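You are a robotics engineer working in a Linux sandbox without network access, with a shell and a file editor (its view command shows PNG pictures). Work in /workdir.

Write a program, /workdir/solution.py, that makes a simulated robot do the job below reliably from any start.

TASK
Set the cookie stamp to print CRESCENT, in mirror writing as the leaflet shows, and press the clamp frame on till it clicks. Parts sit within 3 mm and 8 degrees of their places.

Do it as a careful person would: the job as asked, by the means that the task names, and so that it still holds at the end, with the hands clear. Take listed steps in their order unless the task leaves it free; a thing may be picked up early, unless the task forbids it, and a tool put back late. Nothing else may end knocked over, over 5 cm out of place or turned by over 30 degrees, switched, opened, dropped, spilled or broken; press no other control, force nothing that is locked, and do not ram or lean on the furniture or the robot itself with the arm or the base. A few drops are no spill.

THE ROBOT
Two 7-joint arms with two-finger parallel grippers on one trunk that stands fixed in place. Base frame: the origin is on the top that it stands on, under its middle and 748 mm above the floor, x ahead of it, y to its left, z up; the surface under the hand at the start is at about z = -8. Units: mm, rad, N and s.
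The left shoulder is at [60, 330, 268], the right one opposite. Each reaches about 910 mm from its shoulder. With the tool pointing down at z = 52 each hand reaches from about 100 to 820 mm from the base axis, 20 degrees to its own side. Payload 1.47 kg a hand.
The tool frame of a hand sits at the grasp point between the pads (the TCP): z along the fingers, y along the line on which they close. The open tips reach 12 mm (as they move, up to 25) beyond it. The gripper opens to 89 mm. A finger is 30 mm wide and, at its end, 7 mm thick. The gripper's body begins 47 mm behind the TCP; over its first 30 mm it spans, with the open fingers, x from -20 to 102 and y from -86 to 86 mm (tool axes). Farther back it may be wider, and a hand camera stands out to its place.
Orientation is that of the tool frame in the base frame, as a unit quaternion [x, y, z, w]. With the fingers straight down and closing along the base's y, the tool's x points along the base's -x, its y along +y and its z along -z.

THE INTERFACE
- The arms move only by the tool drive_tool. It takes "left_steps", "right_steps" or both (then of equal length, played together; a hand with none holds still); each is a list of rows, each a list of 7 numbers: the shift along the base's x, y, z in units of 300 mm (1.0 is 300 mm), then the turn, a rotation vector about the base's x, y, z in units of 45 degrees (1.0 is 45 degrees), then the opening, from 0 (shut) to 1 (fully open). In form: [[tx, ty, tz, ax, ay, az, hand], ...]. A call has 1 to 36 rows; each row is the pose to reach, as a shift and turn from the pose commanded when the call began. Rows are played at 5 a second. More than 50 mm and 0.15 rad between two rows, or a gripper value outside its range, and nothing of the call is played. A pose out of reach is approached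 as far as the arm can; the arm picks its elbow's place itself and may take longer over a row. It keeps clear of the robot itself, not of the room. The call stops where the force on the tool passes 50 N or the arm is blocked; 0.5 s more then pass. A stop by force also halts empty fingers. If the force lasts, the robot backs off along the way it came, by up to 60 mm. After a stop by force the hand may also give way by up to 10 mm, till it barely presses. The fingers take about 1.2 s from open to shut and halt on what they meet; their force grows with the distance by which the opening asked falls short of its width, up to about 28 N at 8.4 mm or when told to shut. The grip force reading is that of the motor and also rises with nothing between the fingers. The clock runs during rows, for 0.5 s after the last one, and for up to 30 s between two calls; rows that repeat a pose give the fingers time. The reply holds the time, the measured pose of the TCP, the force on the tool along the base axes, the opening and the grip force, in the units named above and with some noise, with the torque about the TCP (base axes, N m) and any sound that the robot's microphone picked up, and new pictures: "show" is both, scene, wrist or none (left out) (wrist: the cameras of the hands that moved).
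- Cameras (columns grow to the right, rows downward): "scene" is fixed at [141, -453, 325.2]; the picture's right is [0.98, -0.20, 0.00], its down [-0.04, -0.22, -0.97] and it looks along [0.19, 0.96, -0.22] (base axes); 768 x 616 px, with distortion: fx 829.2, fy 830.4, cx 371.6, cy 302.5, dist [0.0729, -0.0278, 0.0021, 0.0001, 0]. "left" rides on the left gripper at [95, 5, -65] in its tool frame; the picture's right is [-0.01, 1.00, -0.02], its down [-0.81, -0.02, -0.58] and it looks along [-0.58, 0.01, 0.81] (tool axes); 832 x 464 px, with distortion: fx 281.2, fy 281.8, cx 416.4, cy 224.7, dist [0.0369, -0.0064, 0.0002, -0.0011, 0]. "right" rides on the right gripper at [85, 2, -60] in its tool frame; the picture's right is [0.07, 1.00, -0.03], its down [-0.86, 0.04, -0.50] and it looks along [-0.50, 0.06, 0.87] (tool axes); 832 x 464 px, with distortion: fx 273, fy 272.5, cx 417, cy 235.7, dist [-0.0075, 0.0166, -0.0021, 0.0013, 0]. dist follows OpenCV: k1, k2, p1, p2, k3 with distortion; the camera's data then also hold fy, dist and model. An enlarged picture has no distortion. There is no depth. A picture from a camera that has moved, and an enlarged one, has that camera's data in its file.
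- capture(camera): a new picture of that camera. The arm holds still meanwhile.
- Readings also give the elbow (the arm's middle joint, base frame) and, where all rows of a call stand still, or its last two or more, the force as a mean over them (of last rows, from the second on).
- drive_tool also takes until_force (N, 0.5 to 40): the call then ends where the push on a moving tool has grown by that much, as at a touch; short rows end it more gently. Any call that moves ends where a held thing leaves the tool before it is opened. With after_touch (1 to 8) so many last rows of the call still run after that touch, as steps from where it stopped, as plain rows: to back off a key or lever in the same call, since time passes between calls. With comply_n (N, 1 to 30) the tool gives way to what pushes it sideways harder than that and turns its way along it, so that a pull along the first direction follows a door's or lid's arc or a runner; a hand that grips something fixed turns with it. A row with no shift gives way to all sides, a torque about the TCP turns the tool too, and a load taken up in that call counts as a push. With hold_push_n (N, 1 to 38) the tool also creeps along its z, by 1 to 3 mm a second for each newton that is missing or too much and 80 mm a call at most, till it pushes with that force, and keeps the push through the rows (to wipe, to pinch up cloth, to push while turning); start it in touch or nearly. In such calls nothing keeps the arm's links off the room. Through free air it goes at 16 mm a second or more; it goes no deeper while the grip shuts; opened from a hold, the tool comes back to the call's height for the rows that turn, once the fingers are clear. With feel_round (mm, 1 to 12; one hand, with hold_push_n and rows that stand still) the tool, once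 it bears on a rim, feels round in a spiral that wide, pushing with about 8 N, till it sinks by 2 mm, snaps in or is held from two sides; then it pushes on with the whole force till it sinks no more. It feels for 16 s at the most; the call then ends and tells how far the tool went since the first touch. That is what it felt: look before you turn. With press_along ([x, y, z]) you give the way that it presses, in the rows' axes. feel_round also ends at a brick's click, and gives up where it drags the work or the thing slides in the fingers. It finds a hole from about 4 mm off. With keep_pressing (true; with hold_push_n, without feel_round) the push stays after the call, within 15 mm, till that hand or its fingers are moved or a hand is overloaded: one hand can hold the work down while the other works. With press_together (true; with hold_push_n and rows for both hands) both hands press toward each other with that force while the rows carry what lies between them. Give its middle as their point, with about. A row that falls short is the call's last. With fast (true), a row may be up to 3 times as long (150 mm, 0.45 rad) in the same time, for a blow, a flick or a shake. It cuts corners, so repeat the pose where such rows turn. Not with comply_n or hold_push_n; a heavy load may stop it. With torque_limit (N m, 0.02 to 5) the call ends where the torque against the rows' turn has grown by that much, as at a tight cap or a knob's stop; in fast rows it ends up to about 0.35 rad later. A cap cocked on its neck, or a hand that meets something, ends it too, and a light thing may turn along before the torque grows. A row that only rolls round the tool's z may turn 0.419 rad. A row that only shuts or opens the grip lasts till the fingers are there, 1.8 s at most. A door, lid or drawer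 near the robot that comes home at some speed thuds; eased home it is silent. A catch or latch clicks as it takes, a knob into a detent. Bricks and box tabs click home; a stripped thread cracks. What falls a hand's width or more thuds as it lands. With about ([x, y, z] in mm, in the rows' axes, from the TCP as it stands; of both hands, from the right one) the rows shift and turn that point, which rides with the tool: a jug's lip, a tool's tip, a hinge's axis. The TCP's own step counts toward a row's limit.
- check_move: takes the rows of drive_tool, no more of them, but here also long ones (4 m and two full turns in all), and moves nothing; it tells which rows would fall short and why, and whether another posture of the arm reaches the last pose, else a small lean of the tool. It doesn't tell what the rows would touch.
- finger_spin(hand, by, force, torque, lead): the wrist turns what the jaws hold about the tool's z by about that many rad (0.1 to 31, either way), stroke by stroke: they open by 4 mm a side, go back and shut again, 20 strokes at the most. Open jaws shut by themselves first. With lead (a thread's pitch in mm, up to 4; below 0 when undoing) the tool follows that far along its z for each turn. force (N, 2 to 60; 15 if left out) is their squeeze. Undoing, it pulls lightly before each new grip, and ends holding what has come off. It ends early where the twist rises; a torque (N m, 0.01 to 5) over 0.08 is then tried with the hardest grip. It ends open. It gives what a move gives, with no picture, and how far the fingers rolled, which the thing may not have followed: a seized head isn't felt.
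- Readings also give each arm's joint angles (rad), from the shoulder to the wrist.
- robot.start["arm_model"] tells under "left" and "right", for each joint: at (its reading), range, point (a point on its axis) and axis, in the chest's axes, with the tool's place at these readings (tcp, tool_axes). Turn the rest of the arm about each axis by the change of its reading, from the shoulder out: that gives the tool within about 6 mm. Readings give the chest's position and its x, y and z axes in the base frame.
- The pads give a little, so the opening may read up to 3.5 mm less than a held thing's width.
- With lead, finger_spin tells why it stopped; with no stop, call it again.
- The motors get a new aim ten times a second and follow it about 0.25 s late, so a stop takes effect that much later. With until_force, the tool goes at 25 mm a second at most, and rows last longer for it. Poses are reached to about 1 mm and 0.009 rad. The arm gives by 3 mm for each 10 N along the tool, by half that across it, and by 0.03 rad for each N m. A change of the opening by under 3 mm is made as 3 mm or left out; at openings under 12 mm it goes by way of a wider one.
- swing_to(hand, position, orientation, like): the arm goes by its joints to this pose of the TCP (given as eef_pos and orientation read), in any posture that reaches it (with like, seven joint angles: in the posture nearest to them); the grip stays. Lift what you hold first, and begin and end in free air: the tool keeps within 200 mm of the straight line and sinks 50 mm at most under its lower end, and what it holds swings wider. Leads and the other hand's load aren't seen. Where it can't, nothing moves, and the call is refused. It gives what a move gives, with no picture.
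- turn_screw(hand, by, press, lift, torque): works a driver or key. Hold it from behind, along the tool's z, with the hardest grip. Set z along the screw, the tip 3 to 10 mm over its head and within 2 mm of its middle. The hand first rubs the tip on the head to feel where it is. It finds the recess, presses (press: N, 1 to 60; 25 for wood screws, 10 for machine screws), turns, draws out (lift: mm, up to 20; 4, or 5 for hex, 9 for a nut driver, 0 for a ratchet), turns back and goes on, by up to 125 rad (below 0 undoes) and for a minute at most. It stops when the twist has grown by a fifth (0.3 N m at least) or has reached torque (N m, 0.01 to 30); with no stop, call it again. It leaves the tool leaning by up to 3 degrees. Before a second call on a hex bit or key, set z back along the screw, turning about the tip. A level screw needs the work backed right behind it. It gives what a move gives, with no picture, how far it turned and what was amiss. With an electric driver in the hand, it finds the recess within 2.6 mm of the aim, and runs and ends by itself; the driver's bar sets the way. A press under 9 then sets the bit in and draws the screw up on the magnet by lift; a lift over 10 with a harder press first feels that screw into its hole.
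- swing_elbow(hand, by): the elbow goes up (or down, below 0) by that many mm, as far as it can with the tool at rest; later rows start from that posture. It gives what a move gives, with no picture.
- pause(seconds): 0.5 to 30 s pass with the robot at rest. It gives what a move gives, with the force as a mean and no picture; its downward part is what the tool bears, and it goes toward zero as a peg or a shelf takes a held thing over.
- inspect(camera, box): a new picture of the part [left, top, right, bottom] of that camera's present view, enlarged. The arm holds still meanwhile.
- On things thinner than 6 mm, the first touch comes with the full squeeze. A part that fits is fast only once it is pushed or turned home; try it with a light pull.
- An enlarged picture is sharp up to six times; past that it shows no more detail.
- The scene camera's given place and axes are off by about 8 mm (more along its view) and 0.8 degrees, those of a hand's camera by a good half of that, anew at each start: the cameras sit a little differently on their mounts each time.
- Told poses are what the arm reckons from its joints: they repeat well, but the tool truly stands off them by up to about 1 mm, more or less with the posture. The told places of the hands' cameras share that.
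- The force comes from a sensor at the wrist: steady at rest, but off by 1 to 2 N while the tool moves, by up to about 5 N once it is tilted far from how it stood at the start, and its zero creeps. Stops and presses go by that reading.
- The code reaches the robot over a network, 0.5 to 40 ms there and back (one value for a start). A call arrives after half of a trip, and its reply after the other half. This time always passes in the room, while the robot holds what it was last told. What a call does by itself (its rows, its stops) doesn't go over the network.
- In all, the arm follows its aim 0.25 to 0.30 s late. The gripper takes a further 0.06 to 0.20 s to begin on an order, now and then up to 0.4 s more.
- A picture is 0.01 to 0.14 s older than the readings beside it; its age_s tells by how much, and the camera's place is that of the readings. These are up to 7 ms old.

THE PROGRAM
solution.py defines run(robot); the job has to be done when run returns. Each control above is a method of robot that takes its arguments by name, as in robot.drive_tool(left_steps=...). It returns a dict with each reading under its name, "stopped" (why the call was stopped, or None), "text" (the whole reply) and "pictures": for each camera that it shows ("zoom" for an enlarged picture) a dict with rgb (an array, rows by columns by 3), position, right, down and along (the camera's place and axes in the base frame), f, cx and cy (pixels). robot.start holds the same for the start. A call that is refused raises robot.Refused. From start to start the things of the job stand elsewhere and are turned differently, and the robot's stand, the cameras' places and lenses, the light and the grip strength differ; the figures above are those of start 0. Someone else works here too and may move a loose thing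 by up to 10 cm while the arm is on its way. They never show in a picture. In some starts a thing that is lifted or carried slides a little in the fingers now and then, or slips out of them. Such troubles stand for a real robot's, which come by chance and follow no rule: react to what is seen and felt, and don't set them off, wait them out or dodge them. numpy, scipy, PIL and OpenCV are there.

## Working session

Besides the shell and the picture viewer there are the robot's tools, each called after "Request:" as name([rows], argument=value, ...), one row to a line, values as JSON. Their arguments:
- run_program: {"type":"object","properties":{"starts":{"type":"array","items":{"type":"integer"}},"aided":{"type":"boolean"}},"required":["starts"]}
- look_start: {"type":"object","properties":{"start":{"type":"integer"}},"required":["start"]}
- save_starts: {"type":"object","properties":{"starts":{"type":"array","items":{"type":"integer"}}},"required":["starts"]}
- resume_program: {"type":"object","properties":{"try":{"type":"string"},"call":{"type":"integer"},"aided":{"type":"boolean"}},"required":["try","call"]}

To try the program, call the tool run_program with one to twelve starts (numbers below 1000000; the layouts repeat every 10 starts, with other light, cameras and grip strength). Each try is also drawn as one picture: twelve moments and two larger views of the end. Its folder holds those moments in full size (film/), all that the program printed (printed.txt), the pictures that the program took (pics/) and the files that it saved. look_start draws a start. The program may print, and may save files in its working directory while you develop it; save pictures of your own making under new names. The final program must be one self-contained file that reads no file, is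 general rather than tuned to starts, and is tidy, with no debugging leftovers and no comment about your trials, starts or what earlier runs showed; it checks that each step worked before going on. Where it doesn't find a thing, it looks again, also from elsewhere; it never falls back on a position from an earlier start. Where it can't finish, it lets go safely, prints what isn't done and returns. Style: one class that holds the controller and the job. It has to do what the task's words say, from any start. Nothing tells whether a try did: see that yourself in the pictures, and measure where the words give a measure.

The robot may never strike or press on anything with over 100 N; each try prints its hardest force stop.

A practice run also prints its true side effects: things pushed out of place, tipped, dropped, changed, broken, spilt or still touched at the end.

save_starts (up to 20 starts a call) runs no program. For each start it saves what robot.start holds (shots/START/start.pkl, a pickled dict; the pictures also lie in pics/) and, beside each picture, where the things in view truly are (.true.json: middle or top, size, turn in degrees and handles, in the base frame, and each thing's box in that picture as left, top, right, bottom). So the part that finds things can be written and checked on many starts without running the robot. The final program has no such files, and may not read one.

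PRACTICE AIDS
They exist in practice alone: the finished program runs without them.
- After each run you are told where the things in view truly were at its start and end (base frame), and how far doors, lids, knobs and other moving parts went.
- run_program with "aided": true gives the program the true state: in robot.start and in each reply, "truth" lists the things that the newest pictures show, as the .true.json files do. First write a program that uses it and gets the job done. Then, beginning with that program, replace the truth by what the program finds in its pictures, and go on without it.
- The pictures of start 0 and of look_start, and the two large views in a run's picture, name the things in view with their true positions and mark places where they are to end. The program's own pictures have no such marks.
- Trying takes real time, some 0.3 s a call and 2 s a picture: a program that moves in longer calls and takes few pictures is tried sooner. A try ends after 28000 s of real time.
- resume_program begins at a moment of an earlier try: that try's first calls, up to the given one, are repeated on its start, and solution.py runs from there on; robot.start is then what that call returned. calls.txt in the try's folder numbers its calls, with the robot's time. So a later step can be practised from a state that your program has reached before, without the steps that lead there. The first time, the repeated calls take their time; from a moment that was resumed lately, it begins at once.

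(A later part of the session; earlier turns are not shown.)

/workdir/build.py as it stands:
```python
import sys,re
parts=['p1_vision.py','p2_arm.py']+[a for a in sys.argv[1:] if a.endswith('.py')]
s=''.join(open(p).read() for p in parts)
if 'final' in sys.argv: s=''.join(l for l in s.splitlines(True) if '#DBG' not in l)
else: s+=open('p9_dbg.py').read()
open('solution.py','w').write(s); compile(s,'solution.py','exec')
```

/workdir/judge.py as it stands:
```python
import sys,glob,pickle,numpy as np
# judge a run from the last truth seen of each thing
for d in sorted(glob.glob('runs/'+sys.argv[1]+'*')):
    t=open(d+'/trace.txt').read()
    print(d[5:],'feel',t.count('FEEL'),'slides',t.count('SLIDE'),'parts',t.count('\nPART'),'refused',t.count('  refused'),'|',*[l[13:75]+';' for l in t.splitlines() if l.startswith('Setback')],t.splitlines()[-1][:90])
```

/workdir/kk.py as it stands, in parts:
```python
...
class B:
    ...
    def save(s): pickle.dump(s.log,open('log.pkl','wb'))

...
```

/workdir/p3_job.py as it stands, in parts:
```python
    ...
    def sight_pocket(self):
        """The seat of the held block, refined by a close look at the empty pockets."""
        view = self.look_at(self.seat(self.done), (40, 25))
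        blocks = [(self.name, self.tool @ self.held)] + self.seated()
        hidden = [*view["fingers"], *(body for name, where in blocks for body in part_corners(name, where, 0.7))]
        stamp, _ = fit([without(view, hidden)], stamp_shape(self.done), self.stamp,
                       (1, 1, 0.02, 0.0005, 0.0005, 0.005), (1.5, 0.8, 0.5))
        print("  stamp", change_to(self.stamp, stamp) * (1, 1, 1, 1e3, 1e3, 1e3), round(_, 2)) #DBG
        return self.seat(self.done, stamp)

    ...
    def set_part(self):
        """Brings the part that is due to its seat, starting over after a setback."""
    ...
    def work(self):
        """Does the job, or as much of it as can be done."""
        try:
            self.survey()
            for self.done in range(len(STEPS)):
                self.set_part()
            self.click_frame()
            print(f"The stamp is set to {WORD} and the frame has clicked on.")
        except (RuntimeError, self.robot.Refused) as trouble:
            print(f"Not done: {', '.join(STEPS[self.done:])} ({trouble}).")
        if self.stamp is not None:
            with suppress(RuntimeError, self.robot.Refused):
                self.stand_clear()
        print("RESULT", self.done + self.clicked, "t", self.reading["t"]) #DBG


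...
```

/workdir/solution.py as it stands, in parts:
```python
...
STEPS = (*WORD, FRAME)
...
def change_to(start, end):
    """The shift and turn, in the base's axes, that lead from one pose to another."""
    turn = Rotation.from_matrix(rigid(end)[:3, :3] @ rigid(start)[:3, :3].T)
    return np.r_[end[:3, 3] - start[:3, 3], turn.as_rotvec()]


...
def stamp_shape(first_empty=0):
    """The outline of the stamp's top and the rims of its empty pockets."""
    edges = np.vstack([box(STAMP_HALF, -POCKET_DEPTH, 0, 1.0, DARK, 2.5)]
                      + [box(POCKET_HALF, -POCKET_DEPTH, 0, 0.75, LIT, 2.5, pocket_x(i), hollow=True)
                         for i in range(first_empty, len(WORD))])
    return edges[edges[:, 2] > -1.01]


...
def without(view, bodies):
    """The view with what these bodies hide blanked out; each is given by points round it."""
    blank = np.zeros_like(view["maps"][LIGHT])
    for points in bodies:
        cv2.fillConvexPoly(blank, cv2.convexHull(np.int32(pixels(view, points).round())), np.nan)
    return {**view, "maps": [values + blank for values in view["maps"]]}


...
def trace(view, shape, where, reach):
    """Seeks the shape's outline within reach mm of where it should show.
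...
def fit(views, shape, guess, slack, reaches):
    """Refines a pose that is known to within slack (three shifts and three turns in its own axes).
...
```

```bash
cd /workdir && python3 judge.py 020; grep -c "no way to" runs/020*/trace.txt
```

```text
020_start407 feel 4 slides 2 parts 13 refused 6 | RESULT 9 t 567.5
020_start420 feel 2 slides 0 parts 11 refused 0 | RESULT 9 t 412.7
020_start431 feel 5 slides 0 parts 10 refused 0 | RESULT 9 t 423.8
020_start432 feel 7 slides 0 parts 11 refused 0 | RESULT 9 t 443.2
020_start433 feel 4 slides 0 parts 11 refused 1 | RESULT 9 t 441.6
020_start434 feel 2 slides 0 parts 13 refused 0 | N: the fingers didn't get it square; RESULT 9 t 483.1
020_start435 feel 6 slides 1 parts 11 refused 0 | RESULT 9 t 464.9
020_start436 feel 5 slides 0 parts 11 refused 0 | RESULT 9 t 452.1
020_start437 feel 5 slides 0 parts 13 refused 5 | RESULT 9 t 541.3
020_start438 feel 5 slides 0 parts 11 refused 0 | RESULT 9 t 420.6
020_start439 feel 5 slides 2 parts 10 refused 6 | RESULT 9 t 431.7
020_start444 feel 2 slides 0 parts 14 refused 0 | T: it is no longer where it was seen; frame: left hand out of reach, approached as far as the arm ca; RESULT 9 t 493.8
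runs/020_start407/trace.txt:6
runs/020_start420/trace.txt:1
runs/020_start431/trace.txt:0
runs/020_start432/trace.txt:3
runs/020_start433/trace.txt:1
runs/020_start434/trace.txt:3
runs/020_start435/trace.txt:9
runs/020_start436/trace.txt:14
runs/020_start437/trace.txt:5
runs/020_start438/trace.txt:0
runs/020_start439/trace.txt:9
runs/020_start444/trace.txt:1
```

View /workdir/runs/020_start433/film.png

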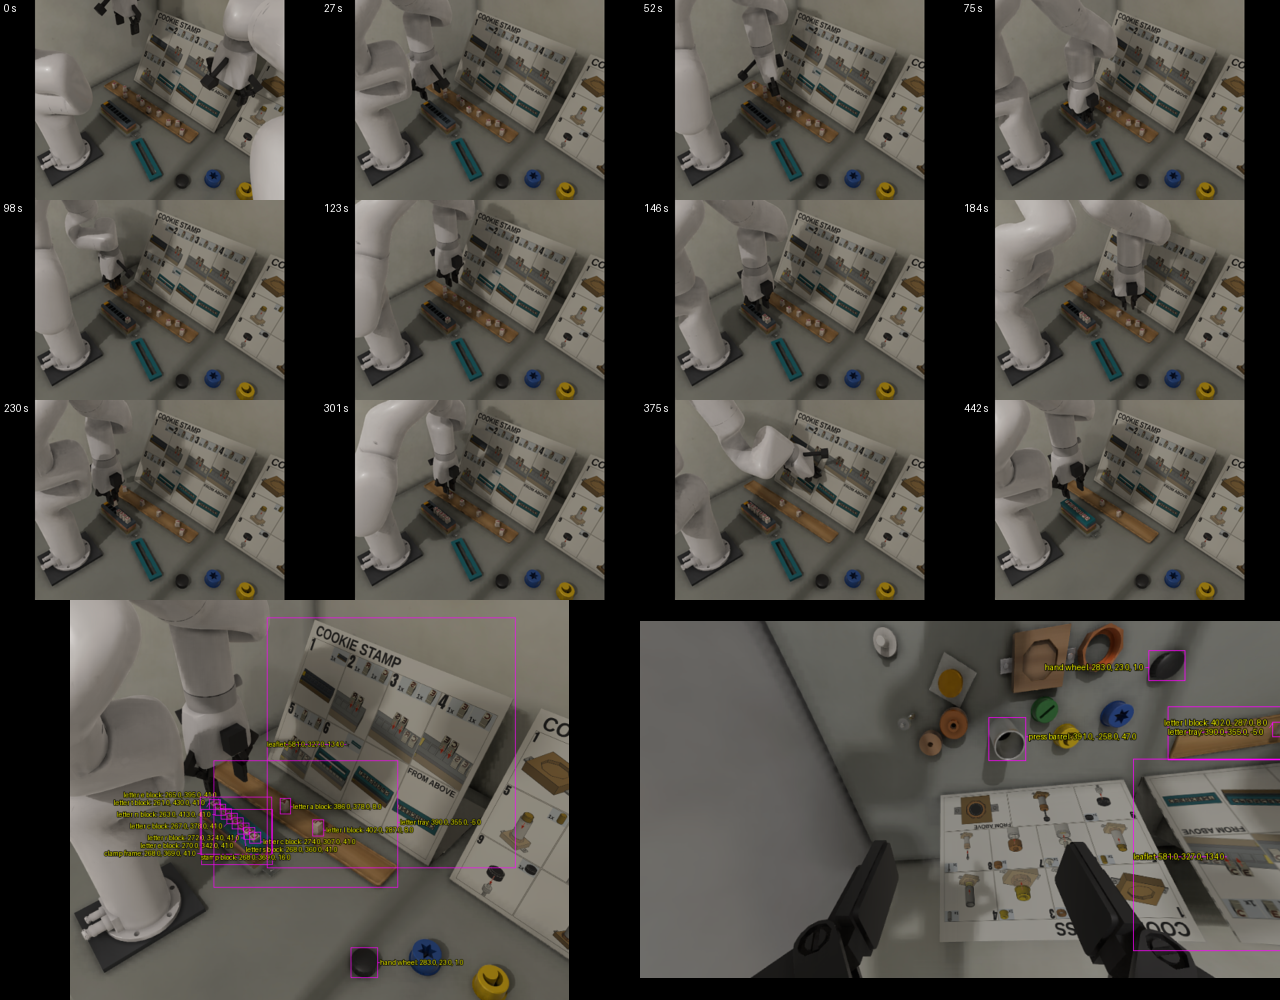

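```bash
cd /workdir && grep -n -B22 -A30 "Setback with frame" runs/020_start444/trace.txt | cut -c1-230
```

```text
374-    422.0 swing [-0.02 -0.55 -0.76  2.62  2.81 -0.69  2.83] off 0.05 [226.9 509.  149.8] err [-0.1 -0.1  0.4] F [0.2, 0.4, -0.5] w 22.0  
375-    pic 73 seek
376-    sees [('A', 307.0, 407.0)]
377-    sees frame [146.32 150.78  -9.1 ] [0.79, 0.79]
378-    pic 74 seek
379-    sees []
380-    pic 75 seek
381-    sees [('L', 322.0, 321.0), ('A', 307.0, 407.0)]
382-    pic 76 seek
383-    sees [('A', 307.0, 407.0)]
384-PART frame [146.32 150.78  -9.1 ] to [225.11 416.95  29.42] cost 2.1 grasp [ 0.    0.   26.29] 0.0 46.6 [ 1.95 -0.25 -0.71  2.65  2.89 -0.69  2.81]
385-    428.0 drive [226.9 509.  149.7] err [-0.1 -0.1  0.3] F [0.3, 0.3, -0.3] w 47.2  
386-    429.3 swing [ 0.44 -0.45 -0.73  2.65  2.85 -0.69  2.77] off 0.04 [270.7 402.7 128.6] err [-0.  -0.5 -0.2] F [-0.5, 0.1, 0.0] w 47.2  
387-    430.6 swing [ 0.95 -0.38 -0.73  2.67  2.86 -0.7   2.77] off 0.06 [264.6 299.3 114.2] err [-0.9 -0.1 -0.4] F [-0.2, -0.3, 0.1] w 47.2  
388-    431.9 swing [ 1.45 -0.31 -0.72  2.67  2.87 -0.7   2.78] off 0.08 [220.7 212.4 105.4] err [-0.4  0.2  0.1] F [-0.4, 0.0, 0.1] w 47.2  
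389-    433.2 swing [ 1.94 -0.25 -0.7   2.65  2.89 -0.69  2.81] off 0.09 [146.2 151.   99.2] err [-0.2  0.2 -0.2] F [-0.4, -0.2, 0.2] w 47.2  
390-    pic 77 take
391-    sees []
392-    sees frame [143.96 148.22 -10.02] [0.99, 0.99]
393-  seen [-2.44 -2.55 -0.9  -0.   -0.    0.  ] 0.65
394-    436.7 drive [143.5 148.5  37.8] err [-0.4  0.2 -0.5] F [-0.6, -0.4, -0.2] w 47.2  
395-    438.6 drive [143.4 149.4  23.6] err [-0.5  1.1  7.3] F [-0.5, -0.3, 0.0] w 47.2  {'left hand out of reach, approached as far as the arm can': 'row 7 (row 7: joint 1, 7 at its end (1 is at the shoulder); short by 5.0 mm and
396:Setback with frame: left hand out of reach, approached as far as the arm can
397-    pic 78 set_part
398-    440.9 drive [143.6 149.3  23.6] err [ 0.2 -0.1  0. ] F [-0.7, -0.3, 0.1] w 47.2  
399-    442.6 drive [144.6 149.5  99.7] err [1.2 0.1 0.2] F [-0.4, 0.1, -0.3] w 47.2  
400-PART frame [143.96 148.22 -10.02] to [225.11 416.95  29.42] cost 3.3 grasp [-0.   -0.   26.29] 3.14 46.6 [-0.1  -0.41  1.    2.68 -2.64 -0.76 -1.31]
401-    443.5 drive [144.6 149.6  99.4] err [ 1.2  0.2 -0.1] F [-0.5, -0.2, -0.3] w 47.2  
402-    446.3 swing [ 1.74 -0.15 -0.84  2.77  1.01 -0.21  1.98] off 0.09 [384.6  60.3 116.4] err [ 0.4 -0.   0.2] F [-0.6, 0.8, -0.2] w 47.2  
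403-    448.7 swing [ 1.21 -0.1  -0.51  2.8  -0.47 -0.05  0.92] off 0.03 [345.2  26.4 101.7] err [ 0.1 -0.1  0. ] F [-0.9, 0.2, 0.2] w 47.2  
404-    450.8 swing [ 0.59 -0.19  0.1   2.77 -1.69 -0.23 -0.17] off 0.01 [248.    9.6 117. ] err [-0.   0.6  0.1] F [-0.9, -0.4, -0.1] w 47.2  
405-    452.8 swing [-0.1  -0.4   0.99  2.68 -2.64 -0.75 -1.3 ] off 0.03 [143.7 148.3  99.3] err [-0.3  0.  -0.1] F [-0.3, 0.1, -0.2] w 47.2  
406-    pic 79 take
407-    sees []
408-    sees frame [143.54 148.89  -9.97] [0.97, 0.97]
409-  seen [-0.32  0.65  0.07  0.   -0.    0.  ] 0.68
410-    455.9 drive [143.6 148.6  37.9] err [-0.  -0.2 -0.4] F [-0.4, 0.0, 0.0] w 47.2  
411-    458.1 drive [143.6 148.3  16.4] err [-0.  -0.5  0.1] F [-0.1, -0.2, 0.1] w 47.2  
412-    pic 80 take
413-  before [143.64 148.87  -9.96]
414-  close  [143.63 148.82  -9.98] 0.71
415-    461.1 drive [143.6 148.2  16.6] err [-0.  -0.6  0.3] F [0.2, -0.5, 1.1] w 37.6  
416-    462.8 drive [143.2 149.1  99.7] err [-0.4  0.3  0.3] F [-0.4, -0.1, -0.7] w 37.6  
417-    464.0 swing [-0.49 -0.42  0.97  2.69 -2.63 -0.76 -1.63] off 0.03 [206.4 199.   99.8] err [ 0.7  0.7 -0.4] F [-0.5, -0.5, -0.6] w 37.6  
418-    465.1 swing [-0.85 -0.42  0.94  2.7  -2.65 -0.76 -1.91] off 0.04 [242.4 267.9 100.2] err [-0.3  0.4  0.1] F [-0.6, -0.3, -0.4] w 37.6  
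419-    466.3 swing [-1.22 -0.41  0.9   2.71 -2.67 -0.75 -2.19] off 0.05 [249.6 344.8  99.4] err [ 0.4  0.4 -0.4] F [-0.6, -0.2, -0.3] w 37.6  
420-    467.4 swing [-1.58 -0.4   0.87  2.72 -2.69 -0.74 -2.47] off 0.07 [225.4 416.9  99.2] err [ 0.2  0.6 -0.2] F [-0.1, -0.4, -0.5] w 37.6  
421-    pic 81 bring
422-  in hand [-0.24  0.33 -0.07 -0.42  1.89 -3.08] [np.float64(0.87), np.float64(0.87), np.float64(0.83)]
423-    469.4 drive [225.  415.8  99. ] err [ 0.1 -0.8  0. ] F [-0.2, -0.1, -0.4] w 37.6  
424-    470.9 drive [224.6 416.3  79.2] err [-0.3 -0.3 -0.1] F [-0.2, -0.2, -0.6] w 37.6  
425-    476.5 drive [224.7 416.3  57.6] err [-0.2 -0.3  4.2] F [-0.8, 0.2, 1.0] w 37.6 stopped in row 25 (left hand): the force on the tool changed by as much as was asked 
426-  LOWER [-0.16 -0.27  1.67  1.94 -0.04  4.5 ]
```

```bash
cd /workdir && grep -n -B22 -A22 "Setback with N" runs/020_start434/trace.txt | cut -c1-230
```

```text
256-    pic 47 sight_pocket
257-  stamp [-0.11  0.31  0.    0.02  0.04 -1.26] 0.87
258-    290.3 drive [219.2 447.9 100.9] err [-0.2 -0.6  0. ] F [0.0, 0.7, -0.1] w 13.2  
259-    292.6 drive [219.5 449.   68.1] err [ 0.1  0.5 -0. ] F [0.2, 0.4, 0.1] w 13.2  
260-    295.5 drive [219.3 448.7  58.5] err [-0.1  0.2  2.4] F [-0.1, 0.5, 0.5] w 13.2 stopped in row 12 (left hand): the force on the tool changed by as much as was asked 
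261-  LOWER [-0.07  0.17 -0.15  1.25  1.51 -0.17]
262-    296.4 drive [219.3 448.7  58.4] err [ 0.   0.  -0.1] F [-0.2, 0.5, 0.0] w 22.1  
263-    297.6 drive [219.7 448.8 100.4] err [ 0.4  0.1 -0.2] F [-0.1, 0.5, -0.1] w 22.1  
264-    pic 48 shows_seated
265-  check [('E', array([ 0.19,  0.51, -0.02]))]
266-PART N [292.03 437.67  -4.96] to [217.5  456.7   24.69] cost 1.0 grasp [-7.52 -0.   34.63] 3.14 22.2 [ 1.    0.29 -1.65  2.46 -2.7  -0.75 -2.55]
267-    299.9 drive [219.6 448.7 100.1] err [ 0.3  0.  -0.5] F [-0.2, 0.7, 0.0] w 22.1  
268-    301.3 swing [ 1.    0.29 -1.64  2.46 -2.71 -0.75 -2.55] off 0.01 [292.9 445.3 100.5] err [ 0.9  0.1 -0. ] F [-0.1, 0.5, 0.3] w 22.1  
269-    pic 49 take
270-    sees [('N', 292.0, 437.0)]
271-  seen [ 0.39 -0.54  0.01  0.   -0.    0.  ] 0.98
272-    303.9 drive [291.9 444.7  52. ] err [-0.5  0.1  0.3] F [0.0, 0.5, 0.1] w 22.1  
273-    306.1 drive [292.2 444.3  29.5] err [-0.2 -0.3 -0.2] F [-0.1, 0.8, 0.2] w 22.1  
274-    pic 50 take
275-  before [292.42 437.12  -4.95]
276-  close  [292.51 437.69  -4.08] 0.55
277-    308.4 drive [292.4 444.3  29.7] err [ 0.  -0.3  0. ] F [-0.1, 0.8, 0.2] w 0.0  
278:Setback with N: the fingers didn't get it square
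279-    pic 51 set_part
280-    310.6 drive [292.4 444.3  29.7] err [ 0.  -0.3  0. ] F [0.0, 0.8, 0.1] w 0.0  
281-    311.7 drive [292.4 444.3  29.7] err [ 0.  -0.3  0. ] F [0.1, 0.7, 0.2] w 22.1  
282-    313.3 drive [292.4 444.5 100.6] err [ 0.  -0.1  0. ] F [0.1, 0.4, -0.2] w 22.1  
283-    315.4 swing [ 0.5   0.02 -1.22  2.54 -2.79 -0.74 -1.32] off 0.02 [269.2 416.4  93.6] err [ 0.2  0.5 -0.4] F [-0.3, 0.7, 0.3] w 22.1  
284-    317.4 swing [-0.02 -0.2  -0.81  2.63 -2.79 -0.75 -0.17] off 0.01 [264.7 402.9 123.7] err [-0.2  0.4  0.2] F [-0.1, 0.6, 0.3] w 22.1  
285-    319.4 swing [-0.53 -0.43 -0.38  2.73 -2.79 -0.76  0.97] off 0.03 [251.2 410.  151.7] err [-0.2  0.3 -0.4] F [0.0, 0.8, 0.3] w 22.1  
286-    321.4 swing [-1.05 -0.65  0.06  2.84 -2.78 -0.77  2.11] off 0.05 [213.5 428.8 151. ] err [-0.4 -0.1  0.4] F [-0.1, 0.6, 0.3] w 22.1  
287-    pic 52 seek
288-    sees [('L', 322.0, 321.0), ('T', 264.0, 582.0), ('A', 307.0, 408.0), ('N', 297.0, 467.0)]
289-    sees frame [145.06 150.2   -8.15] [0.92, 0.92]
290-    pic 53 seek
291-    sees [('T', 264.0, 582.0), ('A', 307.0, 408.0), ('N', 297.0, 467.0)]
292-    pic 54 seek
293-    sees [('L', 321.0, 321.0), ('A', 306.0, 408.0)]
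294-    pic 55 seek
295-    sees [('A', 306.0, 408.0), ('L', 321.0, 321.0), ('N', 297.0, 467.0)]
296-PART N [297.14 467.29  -4.96] to [217.5  456.7   24.69] cost 1.8 grasp [-7.52 -0.   34.63] 3.14 22.2 [ 0.71  0.27 -1.42  2.39 -2.75 -0.75 -2.54]
297-    328.8 drive [213.7 428.9 151.2] err [-0.2  0.   0.6] F [-0.1, 0.3, 0.2] w 22.1  
298-    330.9 swing [-0.65 -0.41 -0.3   2.71 -2.78 -0.76  0.92] off 0.02 [249.7 426.7 152. ] err [-0.  -0.5 -0.5] F [-0.4, 0.4, 0.3] w 22.1  
299-    332.9 swing [-0.21 -0.17 -0.67  2.59 -2.79 -0.74 -0.23] off 0.06 [266.3 432.9 124.4] err [-0.2  0.3 -0.5] F [0.0, 0.2, 0.3] w 22.1  
300-    334.9 swing [ 0.25  0.06 -1.05  2.48 -2.78 -0.74 -1.38] off 0.03 [275.1 449.7  96.3] err [ 0.4  0.3 -0.5] F [0.0, 0.5, 0.2] w 22.1  
```

```bash
cd /workdir && python3 - <<'E'
import glob,re,numpy as np
B,F=[],[]
for f in sorted(glob.glob('runs/01[6-8]*/trace.txt')+glob.glob('runs/020*/trace.txt')):
    name=None;seen=None
    L=open(f).read().splitlines()
    for i,l in enumerate(L):
        if l.startswith('PART'): name=l.split()[1]
        if l.startswith('  seen'): seen=float(l.split()[-1])
        if l.startswith('  close'):
            s=float(l.split()[-1]); bad=any('Setback' in x for x in L[i:i+4])
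            (F if name=='frame' else B).append((s,seen,bad,name,f[5:17]))
for A in (B,F):
    A.sort(); print(len(A)); [print(a) for a in A[:12]]
print([a for a in B+F if a[2]])
E
python3 build.py p3_job.py final; python3 - <<'E'
import ast,re,collections
s=open('/workdir/solution.py').read()
t=ast.parse(s)
names=collections.Counter()
for n in ast.walk(t):
    if isinstance(n,ast.Name): names[n.id]+=1
    if isinstance(n,ast.Attribute): names[n.attr]+=1
    if isinstance(n,(ast.FunctionDef,ast.ClassDef)): names[n.name]+=1
    if isinstance(n,ast.arg): names[n.arg]+=1
    if isinstance(n,ast.alias): names[n.asname or n.name]+=1
defs=[n.name for n in ast.walk(t) if isinstance(n,ast.FunctionDef)]+[n.id for n in ast.walk(t) if isinstance(n,ast.Name) and isinstance(n.ctx,ast.Store)]+[n.asname or n.name for n in ast.walk(t) if isinstance(n,ast.alias)]
print('used once:',sorted({d for d in defs if names[d]==1}))
for f in ast.walk(t):
    if isinstance(f,ast.FunctionDef):
        loads={n.id for n in ast.walk(f) if isinstance(n,ast.Name) and isinstance(n.ctx,ast.Load)}
        st={n.id for n in ast.walk(f) if isinstance(n,ast.Name) and isinstance(n.ctx,ast.Store)}|{a.arg for a in f.args.args}
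        if st-loads-{'_'}: print(f.name,st-loads-{'_'})
print('lines',len(s.splitlines()),'long',[i+1 for i,l in enumerate(s.splitlines()) if len(l)>120], 'sys' in names, 'DBG' in s, 'truth' in s)
print(re.findall(r'print\(.*',s))
E
```

```text
380
(0.53, 0.93, False, 'E', '020_start432')
(0.54, 0.9, True, 'E', '017_start406')
(0.55, 0.98, True, 'N', '020_start434')
(0.56, 0.87, False, 'R', '018_start421')
(0.57, 0.86, False, 'C', '020_start432')
(0.58, 0.76, False, 'E', '020_start432')
(0.58, 0.87, False, 'E', '020_start437')
(0.59, 0.88, False, 'E', '018_start420')
(0.59, 0.89, False, 'C', '016_start307')
(0.6, 0.86, False, 'T', '018_start423')
(0.6, 0.87, False, 'E', '018_start420')
(0.61, 0.78, False, 'R', '016_start304')
36
(0.55, 0.93, False, 'frame', '018_start426')
(0.57, 0.74, True, 'frame', '018_start407')
(0.57, 0.77, False, 'frame', '020_start439')
(0.57, 0.79, False, 'frame', '018_start417')
(0.59, 0.51, False, 'frame', '018_start407')
(0.59, 0.74, False, 'frame', '016_start307')
(0.6, 0.78, False, 'frame', '020_start433')
(0.61, 0.81, False, 'frame', '017_start400')
(0.62, 0.54, False, 'frame', '020_start407')
(0.62, 0.78, False, 'frame', '017_start402')
(0.65, 0.63, False, 'frame', '020_start432')
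(0.65, 0.66, False, 'frame', '017_start409')
[(0.54, 0.9, True, 'E', '017_start406'), (0.55, 0.98, True, 'N', '020_start434'), (0.62, 0.89, True, 'C', '017_start402'), (0.57, 0.74, True, 'frame', '018_start407')]
used once: ['__init__', 'run']
lines 1191 long [] False False False
['print(f"Setback with {self.name}: {trouble}")', 'print(f"The stamp is set to {WORD} and the frame has clicked on.")', 'print(f"Not done: {\', \'.join(STEPS[self.done:])} ({trouble}).")']
```

```bash
cd /workdir && grep -h "SLIDE" runs/01[0-9]*/trace.txt runs/020*/trace.txt | awk '{print $2}' | sort -n | tr '\n' ' '; echo; grep -h "^Setback" runs/01[6-8]*/trace.txt runs/020*/trace.txt | cut -d: -f2 | cut -c1-60 | sort | uniq -c; grep -h "in hand" runs/01[6-8]*/trace.txt runs/020*/trace.txt | cut -c1-70 | awk '{print}' | head -40; grep -h "PRESS" runs/01[6-8]*/trace.txt runs/020*/trace.txt | sort | uniq -c
```

```text
1.2 1.2 1.2 1.2 1.2 1.2 1.2 1.4 1.4 1.6 1.6 1.6 1.6 1.8 1.8 1.8 1.8 2.0 2.0 2.0 2.0 2.0 2.2 2.2 2.2 2.2 2.2 2.2 2.4 2.6 2.8 2.8 3.0 3.4 4.0 4.4 5.2 6.2 
      1  it didn't go in
      2  it is no longer where it was seen
      1  left hand out of reach, approached as far as the arm can
      1  stopped (left hand)
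      1  stopped in row 6 (left hand)
      1  stopped in row 7 (left hand)
      3  the fingers didn't get it square
      6  the hand can't get at it
      1  there is no room for the fingers
  in hand [-0.63  0.1  -0.2   0.3  -1.15 -0.69] [np.float64(0.88), np.
  in hand [ 0.05  0.2  -0.09 -0.45 -0.22 -1.89] [np.float64(0.7), np.f
  in hand [ 0.02 -0.1   0.09  0.43 -2.54  7.69] [np.float64(0.68), np.
  in hand [-0.32  0.18  0.14  0.8  -5.53  3.79] [np.float64(0.71), np.
  in hand [ 0.09  0.16 -0.49 -0.56  1.35  5.01] [np.float64(0.97), np.
  in hand [ 0.12 -0.04 -0.11 -0.14 -0.09 -1.91] [np.float64(0.86), np.
  in hand [ 0.3  -0.6  -0.16  0.33 -3.6   2.75] [np.float64(0.74), np.
  in hand [ 0.08  0.    0.03 -0.62 -4.15 -0.21] [np.float64(0.76), np.
  in hand [-0.1   0.15  0.2  -0.08 -2.29 -3.11] [np.float64(0.86), np.
  in hand [ 0.24 -0.31 -0.02  0.59 -4.92  3.12] [np.float64(0.73), np.
  in hand [-0.14  0.08 -0.07  0.02  0.44  7.01] [np.float64(0.88), np.
  in hand [-0.28  0.26  0.48 -1.6   1.   -0.68] [np.float64(0.76), np.
  in hand [-0.37  0.29  0.21  0.06 -3.33 -1.5 ] [np.float64(0.7), np.f
  in hand [-0.11  0.15  0.27 -0.31 -2.49  2.34] [np.float64(0.73), np.
  in hand [ 0.21 -0.29 -0.66  0.03 -5.87 -2.7 ] [np.float64(0.7), np.f
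  in hand [ 0.16  0.11 -0.45  0.84  4.28 -2.42] [np.float64(0.91), np.
  in hand [-0.26 -0.28 -0.28  0.52 -5.73  0.82] [np.float64(0.75), np.
  in hand [ 0.17  0.35 -0.2   0.64 -3.31 -2.99] [np.float64(0.87), np.
  in hand [-0.42 -0.41  0.44  1.01 -0.39  2.15] [np.float64(0.79), np.
  in hand [ 0.47  0.28 -0.16  1.69 -1.65 -1.46] [np.float64(0.85), np.
  in hand [ 0.21  0.25  0.49  1.27  1.44 -0.46] [np.float64(0.87), np.
  in hand [ 0.01  0.21  0.37 -0.19  1.56 -5.9 ] [np.float64(0.79), np.
  in hand [-0.35 -0.11  0.67 -0.1  -6.03  2.76] [np.float64(0.82), np.
  in hand [-0.1   0.04  0.21  0.7   3.8   2.48] [np.float64(0.88), np.
  in hand [ 0.38  0.14 -0.17  0.53  2.03 -0.51] [np.float64(0.91), np.
  in hand [ 0.04  0.35  0.04 -0.05  1.81  2.13] [np.float64(0.96), np.
  in hand [-0.57 -0.11  0.49  0.56  7.7   4.6 ] [np.float64(0.72), np.
  in hand [ 0.23 -0.38  0.49  0.09 -1.64 -0.59] [np.float64(0.74), np.
  in hand [-0.51 -0.19  0.92  0.05 -3.47  1.69] [np.float64(0.77), np.
  in hand [ 0.3  -0.09  0.17  1.68  9.72  2.69] [np.float64(0.8), np.f
  in hand [ 0.02  0.19 -0.22 -0.55 -0.25  2.44] [np.float64(0.85), np.
  in hand [-0.72 -0.18  0.07  1.53 12.76  8.45] [np.float64(0.66), np.
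  in hand [-0.1   0.02  0.47  0.27 -1.25  4.75] [np.float64(0.93), np.
  in hand [-0.14 -0.18  4.62  4.26 -1.88  0.04] [np.float64(0.69), np.
  in hand [-0.24  0.33 -0.07 -0.42  1.89 -3.08] [np.float64(0.87), np.
      4   PRESS False
     35   PRESS True
```

```bash
cd /workdir && for f in $(grep -l "PRESS False" runs/01[6-8]*/trace.txt runs/020*/trace.txt); do echo "== $f"; sed -n '/END/,$p' $f | cut -c1-260; done | head -90
```

```text
== runs/016_start302/trace.txt
  END False [ 0.44  0.13  0.28 -7.67 -0.92  0.64] 0.96
  check [('frame', array([0.44, 0.13, 0.  ]))]
    487.8 swing [-1.55 -0.39  1.13  2.62 -2.62 -0.77 -2.39] off 0.01 [273.8 369.  100.2] err [0.2 0.1 0. ] F [0.2, 0.5, 0.0] w 47.6  
    491.2 drive [273.8 369.1  59.8] err [ 0.2  0.2 -0.2] F [0.1, 0.3, 0.1] w 47.6  
    492.9 drive [273.8 369.1  59.8] err [ 0.2  0.2 -0.2] F [0.2, 0.3, 0.4] w 38.4  
    495.6 drive [274.  369.4  55.6] err [ 0.4  0.5 -4.4] F [-8.8, -2.2, 37.3] w 38.4  {'heard': 'snap'}
  PRESS True
    497.6 drive [274.  369.6  55.7] err [0.  0.2 0.1] F [-0.1, 0.5, -0.1] w 47.6  
    498.7 drive [274.  369.2  91.3] err [ 0.  -0.2 -9.1] F [-0.3, 0.2, -0.2] w 47.6  
    499.6 drive [273.6 369.  151.5] err [-0.4 -0.4 -8.9] F [-0.1, 0.5, 0.2] w 47.6  
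The stamp is set to CRESCENT and the frame has clicked on.
RESULT 9 t 499.6
== runs/016_start304/trace.txt
  END False [  0.16   0.23   0.01 -11.95  -3.14   1.74] 0.73
  check [('frame', array([0.16, 0.23, 0.  ]))]
    449.9 swing [-1.63 -0.41  0.9   2.72 -2.66 -0.74 -2.51] off 0.07 [225.2 416.6  96.6] err [-0.2 -0.4  0.3] F [0.5, -0.2, -0.2] w 46.3  
    453.2 drive [225.5 417.   56.8] err [ 0.1 -0.   0.1] F [0.1, -0.4, -0.1] w 46.3  
    454.6 drive [225.5 417.   56.8] err [ 0.1 -0.   0.1] F [0.1, -0.6, 0.2] w 37.7  
    457.3 drive [226.4 417.2  52.2] err [ 1.   0.2 -4.5] F [-10.7, -2.8, 40.4] w 37.7  {'heard': 'snap'}
  PRESS True
    459.8 drive [226.3 417.3  52.4] err [-0.1  0.1  0.2] F [0.2, 0.0, -0.2] w 46.3  
    461.0 drive [225.7 417.1  87.9] err [-0.7 -0.1 -8.5] F [0.2, 0.1, -0.4] w 46.3  
    461.9 drive [226.  417.1 147.9] err [-0.4 -0.1 -8.5] F [0.3, -0.5, -0.2] w 46.3  
The stamp is set to CRESCENT and the frame has clicked on.
RESULT 9 t 461.9
== runs/016_start305/trace.txt
  END False [  0.81  -0.41  -0.52 -19.54  -1.83   2.24] 0.76
  check [('frame', array([ 0.81, -0.41,  0.  ]))]
    428.8 swing [-1.33 -0.43  0.92  2.72 -2.64 -0.76 -2.34] off 0.01 [246.9 358.4  99.7] err [ 0.1 -0.3 -0.4] F [0.4, 0.3, -0.2] w 50.0  
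    432.1 drive [247.  358.7  58. ] err [ 0.2  0.  -0.5] F [0.3, 0.4, -0.2] w 50.0  
    433.5 drive [247.  358.5  58.2] err [ 0.2 -0.2 -0.3] F [0.2, 0.2, 0.2] w 41.2  
    436.2 drive [247.8 358.8  55.5] err [ 1.   0.1 -3. ] F [-10.0, -3.0, 42.1] w 41.2  {'heard': 'snap'}
  PRESS True
    438.7 drive [247.8 359.1  55.6] err [0.  0.3 0.1] F [0.2, 0.5, -0.3] w 50.0  
    439.8 drive [246.9 357.9  90.9] err [-0.9 -0.9 -9.3] F [0.3, 0.3, -0.4] w 50.0  
    440.9 drive [246.9 358.4 151.1] err [-0.9 -0.4 -9.1] F [0.3, 0.3, -0.5] w 50.0  
The stamp is set to CRESCENT and the frame has clicked on.
RESULT 9 t 440.9
== runs/016_start307/trace.txt
  END False [ 0.6   0.04  0.88  0.94 -5.29 -2.72] 0.95
  check [('frame', array([ 0.6 ,  0.04, -0.  ]))]
    529.2 swing [-0.57 -0.6   0.81  2.64 -2.62 -0.97  0.42] off 0.01 [227.2 220.5 154.8] err [-0.  -0.2  0.1] F [-0.5, 0.8, 0.3] w 52.4  
  refused [-0.57 -0.57  0.85  2.65 -2.61 -0.91 -0.36] [230. 217. 141.] it found no way there; nothing moved
  no way to [-0.64 -0.45  0.92  2.71 -2.63 -0.79 -1.89] False
  refused [-0.56 -0.54  0.81  2.65 -2.6  -0.91 -0.1 ] [232. 213. 144.] it found no way there; nothing moved
  no way to [-0.58 -0.42  0.88  2.7  -2.67 -0.77 -1.83] False
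  refused [-0.58 -0.57  0.84  2.64 -2.63 -0.91 -0.12] [236. 222. 145.] it found no way there; nothing moved
  no way to [-0.65 -0.46  0.93  2.71 -2.62 -0.79 -1.9 ] False
  refused [-0.52 -0.55  0.83  2.63 -2.68 -0.92 -0.14] [229. 221. 147.] it found no way there; nothing moved
  no way to [-0.52 -0.39  0.85  2.7  -2.71 -0.76 -1.78] False
  refused [-0.51 -0.52  0.8   2.64 -2.65 -0.9  -0.09] [231. 217. 144.] it found no way there; nothing moved
  no way to [-0.38 -0.34  0.76  2.69 -2.8  -0.73 -1.66] False
  refused [-0.63 -0.6   0.87  2.65 -2.58 -0.93 -0.2 ] [234. 222. 143.] it found no way there; nothing moved
  no way to [-0.87 -0.66  1.04  2.75 -2.41 -0.91 -2.18] False
    532.6 swing [-0.51 -0.39  0.97  2.66 -2.68 -0.77 -1.67] off 0.04 [216.6 201.2 104.6] err [-0.  -0.1 -0.1] F [0.2, 0.5, 0.7] w 52.4  
    536.1 drive [216.3 201.7  61.8] err [-0.3  0.4 -0.1] F [-0.3, 0.5, 0.6] w 52.4  
    538.0 drive [216.7 201.4  62.3] err [0.1 0.1 0.4] F [-0.3, 0.6, 1.0] w 43.1  
    540.7 drive [217.6 201.   59.4] err [ 1.  -0.3 -2.5] F [-6.0, 7.9, 37.9] w 43.1  {'heard': 'snap'}
  PRESS True
    542.7 drive [217.6 200.9  59.6] err [ 0.  -0.1  0.2] F [0.3, 0.9, 0.9] w 52.4  
    544.0 drive [216.6 201.1  96. ] err [-1.   0.1 -8.9] F [-0.3, 0.1, 0.7] w 52.4  
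    545.0 drive [216.  200.9 156.3] err [-1.6 -0.1 -8.6] F [0.0, 0.2, 0.6] w 52.4  
The stamp is set to CRESCENT and the frame has clicked on.
RESULT 9 t 545.0
```

```bash
cd /workdir && grep -h "^  stamp \[" runs/01[6-8]*/trace.txt runs/020*/trace.txt | awk '{print $NF}' | sort -n | head -12 | tr '\n' ' '; echo; grep -h -B1 "^  LOWER" runs/01[6-8]*/trace.txt runs/020*/trace.txt | grep drive | awk '{print ($0 ~ /stopped/) ? "touch" : "no touch"}' | sort | uniq -c
python3 - <<'E'
import glob
from PIL import Image
fs=[sorted(glob.glob(f'/workdir/runs/020_start{s}/film/*'))for s in (420,431,432,433,434,435,436,437,438,439)]
print(fs[0])
E
```

```text
0.69 0.77 0.79 0.8 0.8 0.81 0.82 0.83 0.83 0.83 0.83 0.83 
     21 no touch
    392 touch
['/workdir/runs/020_start420/film/00_0s.png', '/workdir/runs/020_start420/film/01_27s.png', '/workdir/runs/020_start420/film/02_52s.png', '/workdir/runs/020_start420/film/03_69s.png', '/workdir/runs/020_start420/film/04_94s.png', '/workdir/runs/020_start420/film/05_119s.png', '/workdir/runs/020_start420/film/06_149s.png', '/workdir/runs/020_start420/film/07_191s.png', '/workdir/runs/020_start420/film/08_239s.png', '/workdir/runs/020_start420/film/09_280s.png', '/workdir/runs/020_start420/film/10_347s.png', '/workdir/runs/020_start420/film/11_413s.png']
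```

```bash
cd /workdir && python3 - <<'E'
s=open('p3_job.py').read()
def sub(a,b):
    global s
    assert s.count(a)==1,a
    s=s.replace(a,b)
sub('''        stamp, _ = fit([without(view, hidden)], stamp_shape(self.done), self.stamp,
                       (1, 1, 0.02, 0.0005, 0.0005, 0.005), (1.5, 0.8, 0.5))
        print("  stamp", change_to(self.stamp, stamp) * (1, 1, 1, 1e3, 1e3, 1e3), round(_, 2)) #DBG
''','''        stamp, share = fit([without(view, hidden)], stamp_shape(self.done), self.stamp,
                           (1, 1, 0.02, 0.0005, 0.0005, 0.005), (1.5, 0.8, 0.5))
        print("  stamp", change_to(self.stamp, stamp) * (1, 1, 1, 1e3, 1e3, 1e3), round(share, 2)) #DBG
        if share < 0.35:
            raise RuntimeError("its pocket doesn't show")
''')
sub('''            for self.done in range(len(STEPS)):
                self.set_part()
''','''            for index in range(len(STEPS)):
                self.done = index
                self.set_part()
''')
open('p3_job.py','w').write(s)
E
python3 build.py p3_job.py final && grep -c DBG solution.py; python3 - <<'E'
import glob,pickle,json
from PIL import Image
ims=[]
for s in (420,431,432,433,434,435,436,437,438,439):
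    ps=sorted(glob.glob(f'/workdir/runs/020_start{s}/pics/*.png'))
    print(s,[p.split('/')[-1] for p in ps[:4]])
    ims.append(Image.open(sorted(glob.glob(f'/workdir/runs/020_start{s}/film/*'))[1]).convert('RGB'))
print(ims[0].size)
M=Image.new('RGB',(4*480,3*440))
for i,im in enumerate(ims): M.paste(im.crop((288,0,768,440)),((i%4)*480,(i//4)*440))
M.save('/workdir/v/leaflets.png')
E
```

```text
0
420 ['000_left.png', '000_right.png', '000_scene.png', '005_zoom.png']
431 ['000_left.png', '000_right.png', '000_scene.png', '005_zoom.png']
432 ['000_left.png', '000_right.png', '000_scene.png', '005_zoom.png']
433 ['000_left.png', '000_right.png', '000_scene.png', '005_zoom.png']
434 ['000_left.png', '000_right.png', '000_scene.png', '005_zoom.png']
435 ['000_left.png', '000_right.png', '000_scene.png', '005_zoom.png']
436 ['000_left.png', '000_right.png', '000_scene.png', '005_zoom.png']
437 ['000_left.png', '000_right.png', '000_scene.png', '005_zoom.png']
438 ['000_left.png', '000_right.png', '000_scene.png', '005_zoom.png']
439 ['000_left.png', '000_right.png', '000_scene.png', '005_zoom.png']
(640, 400)
```

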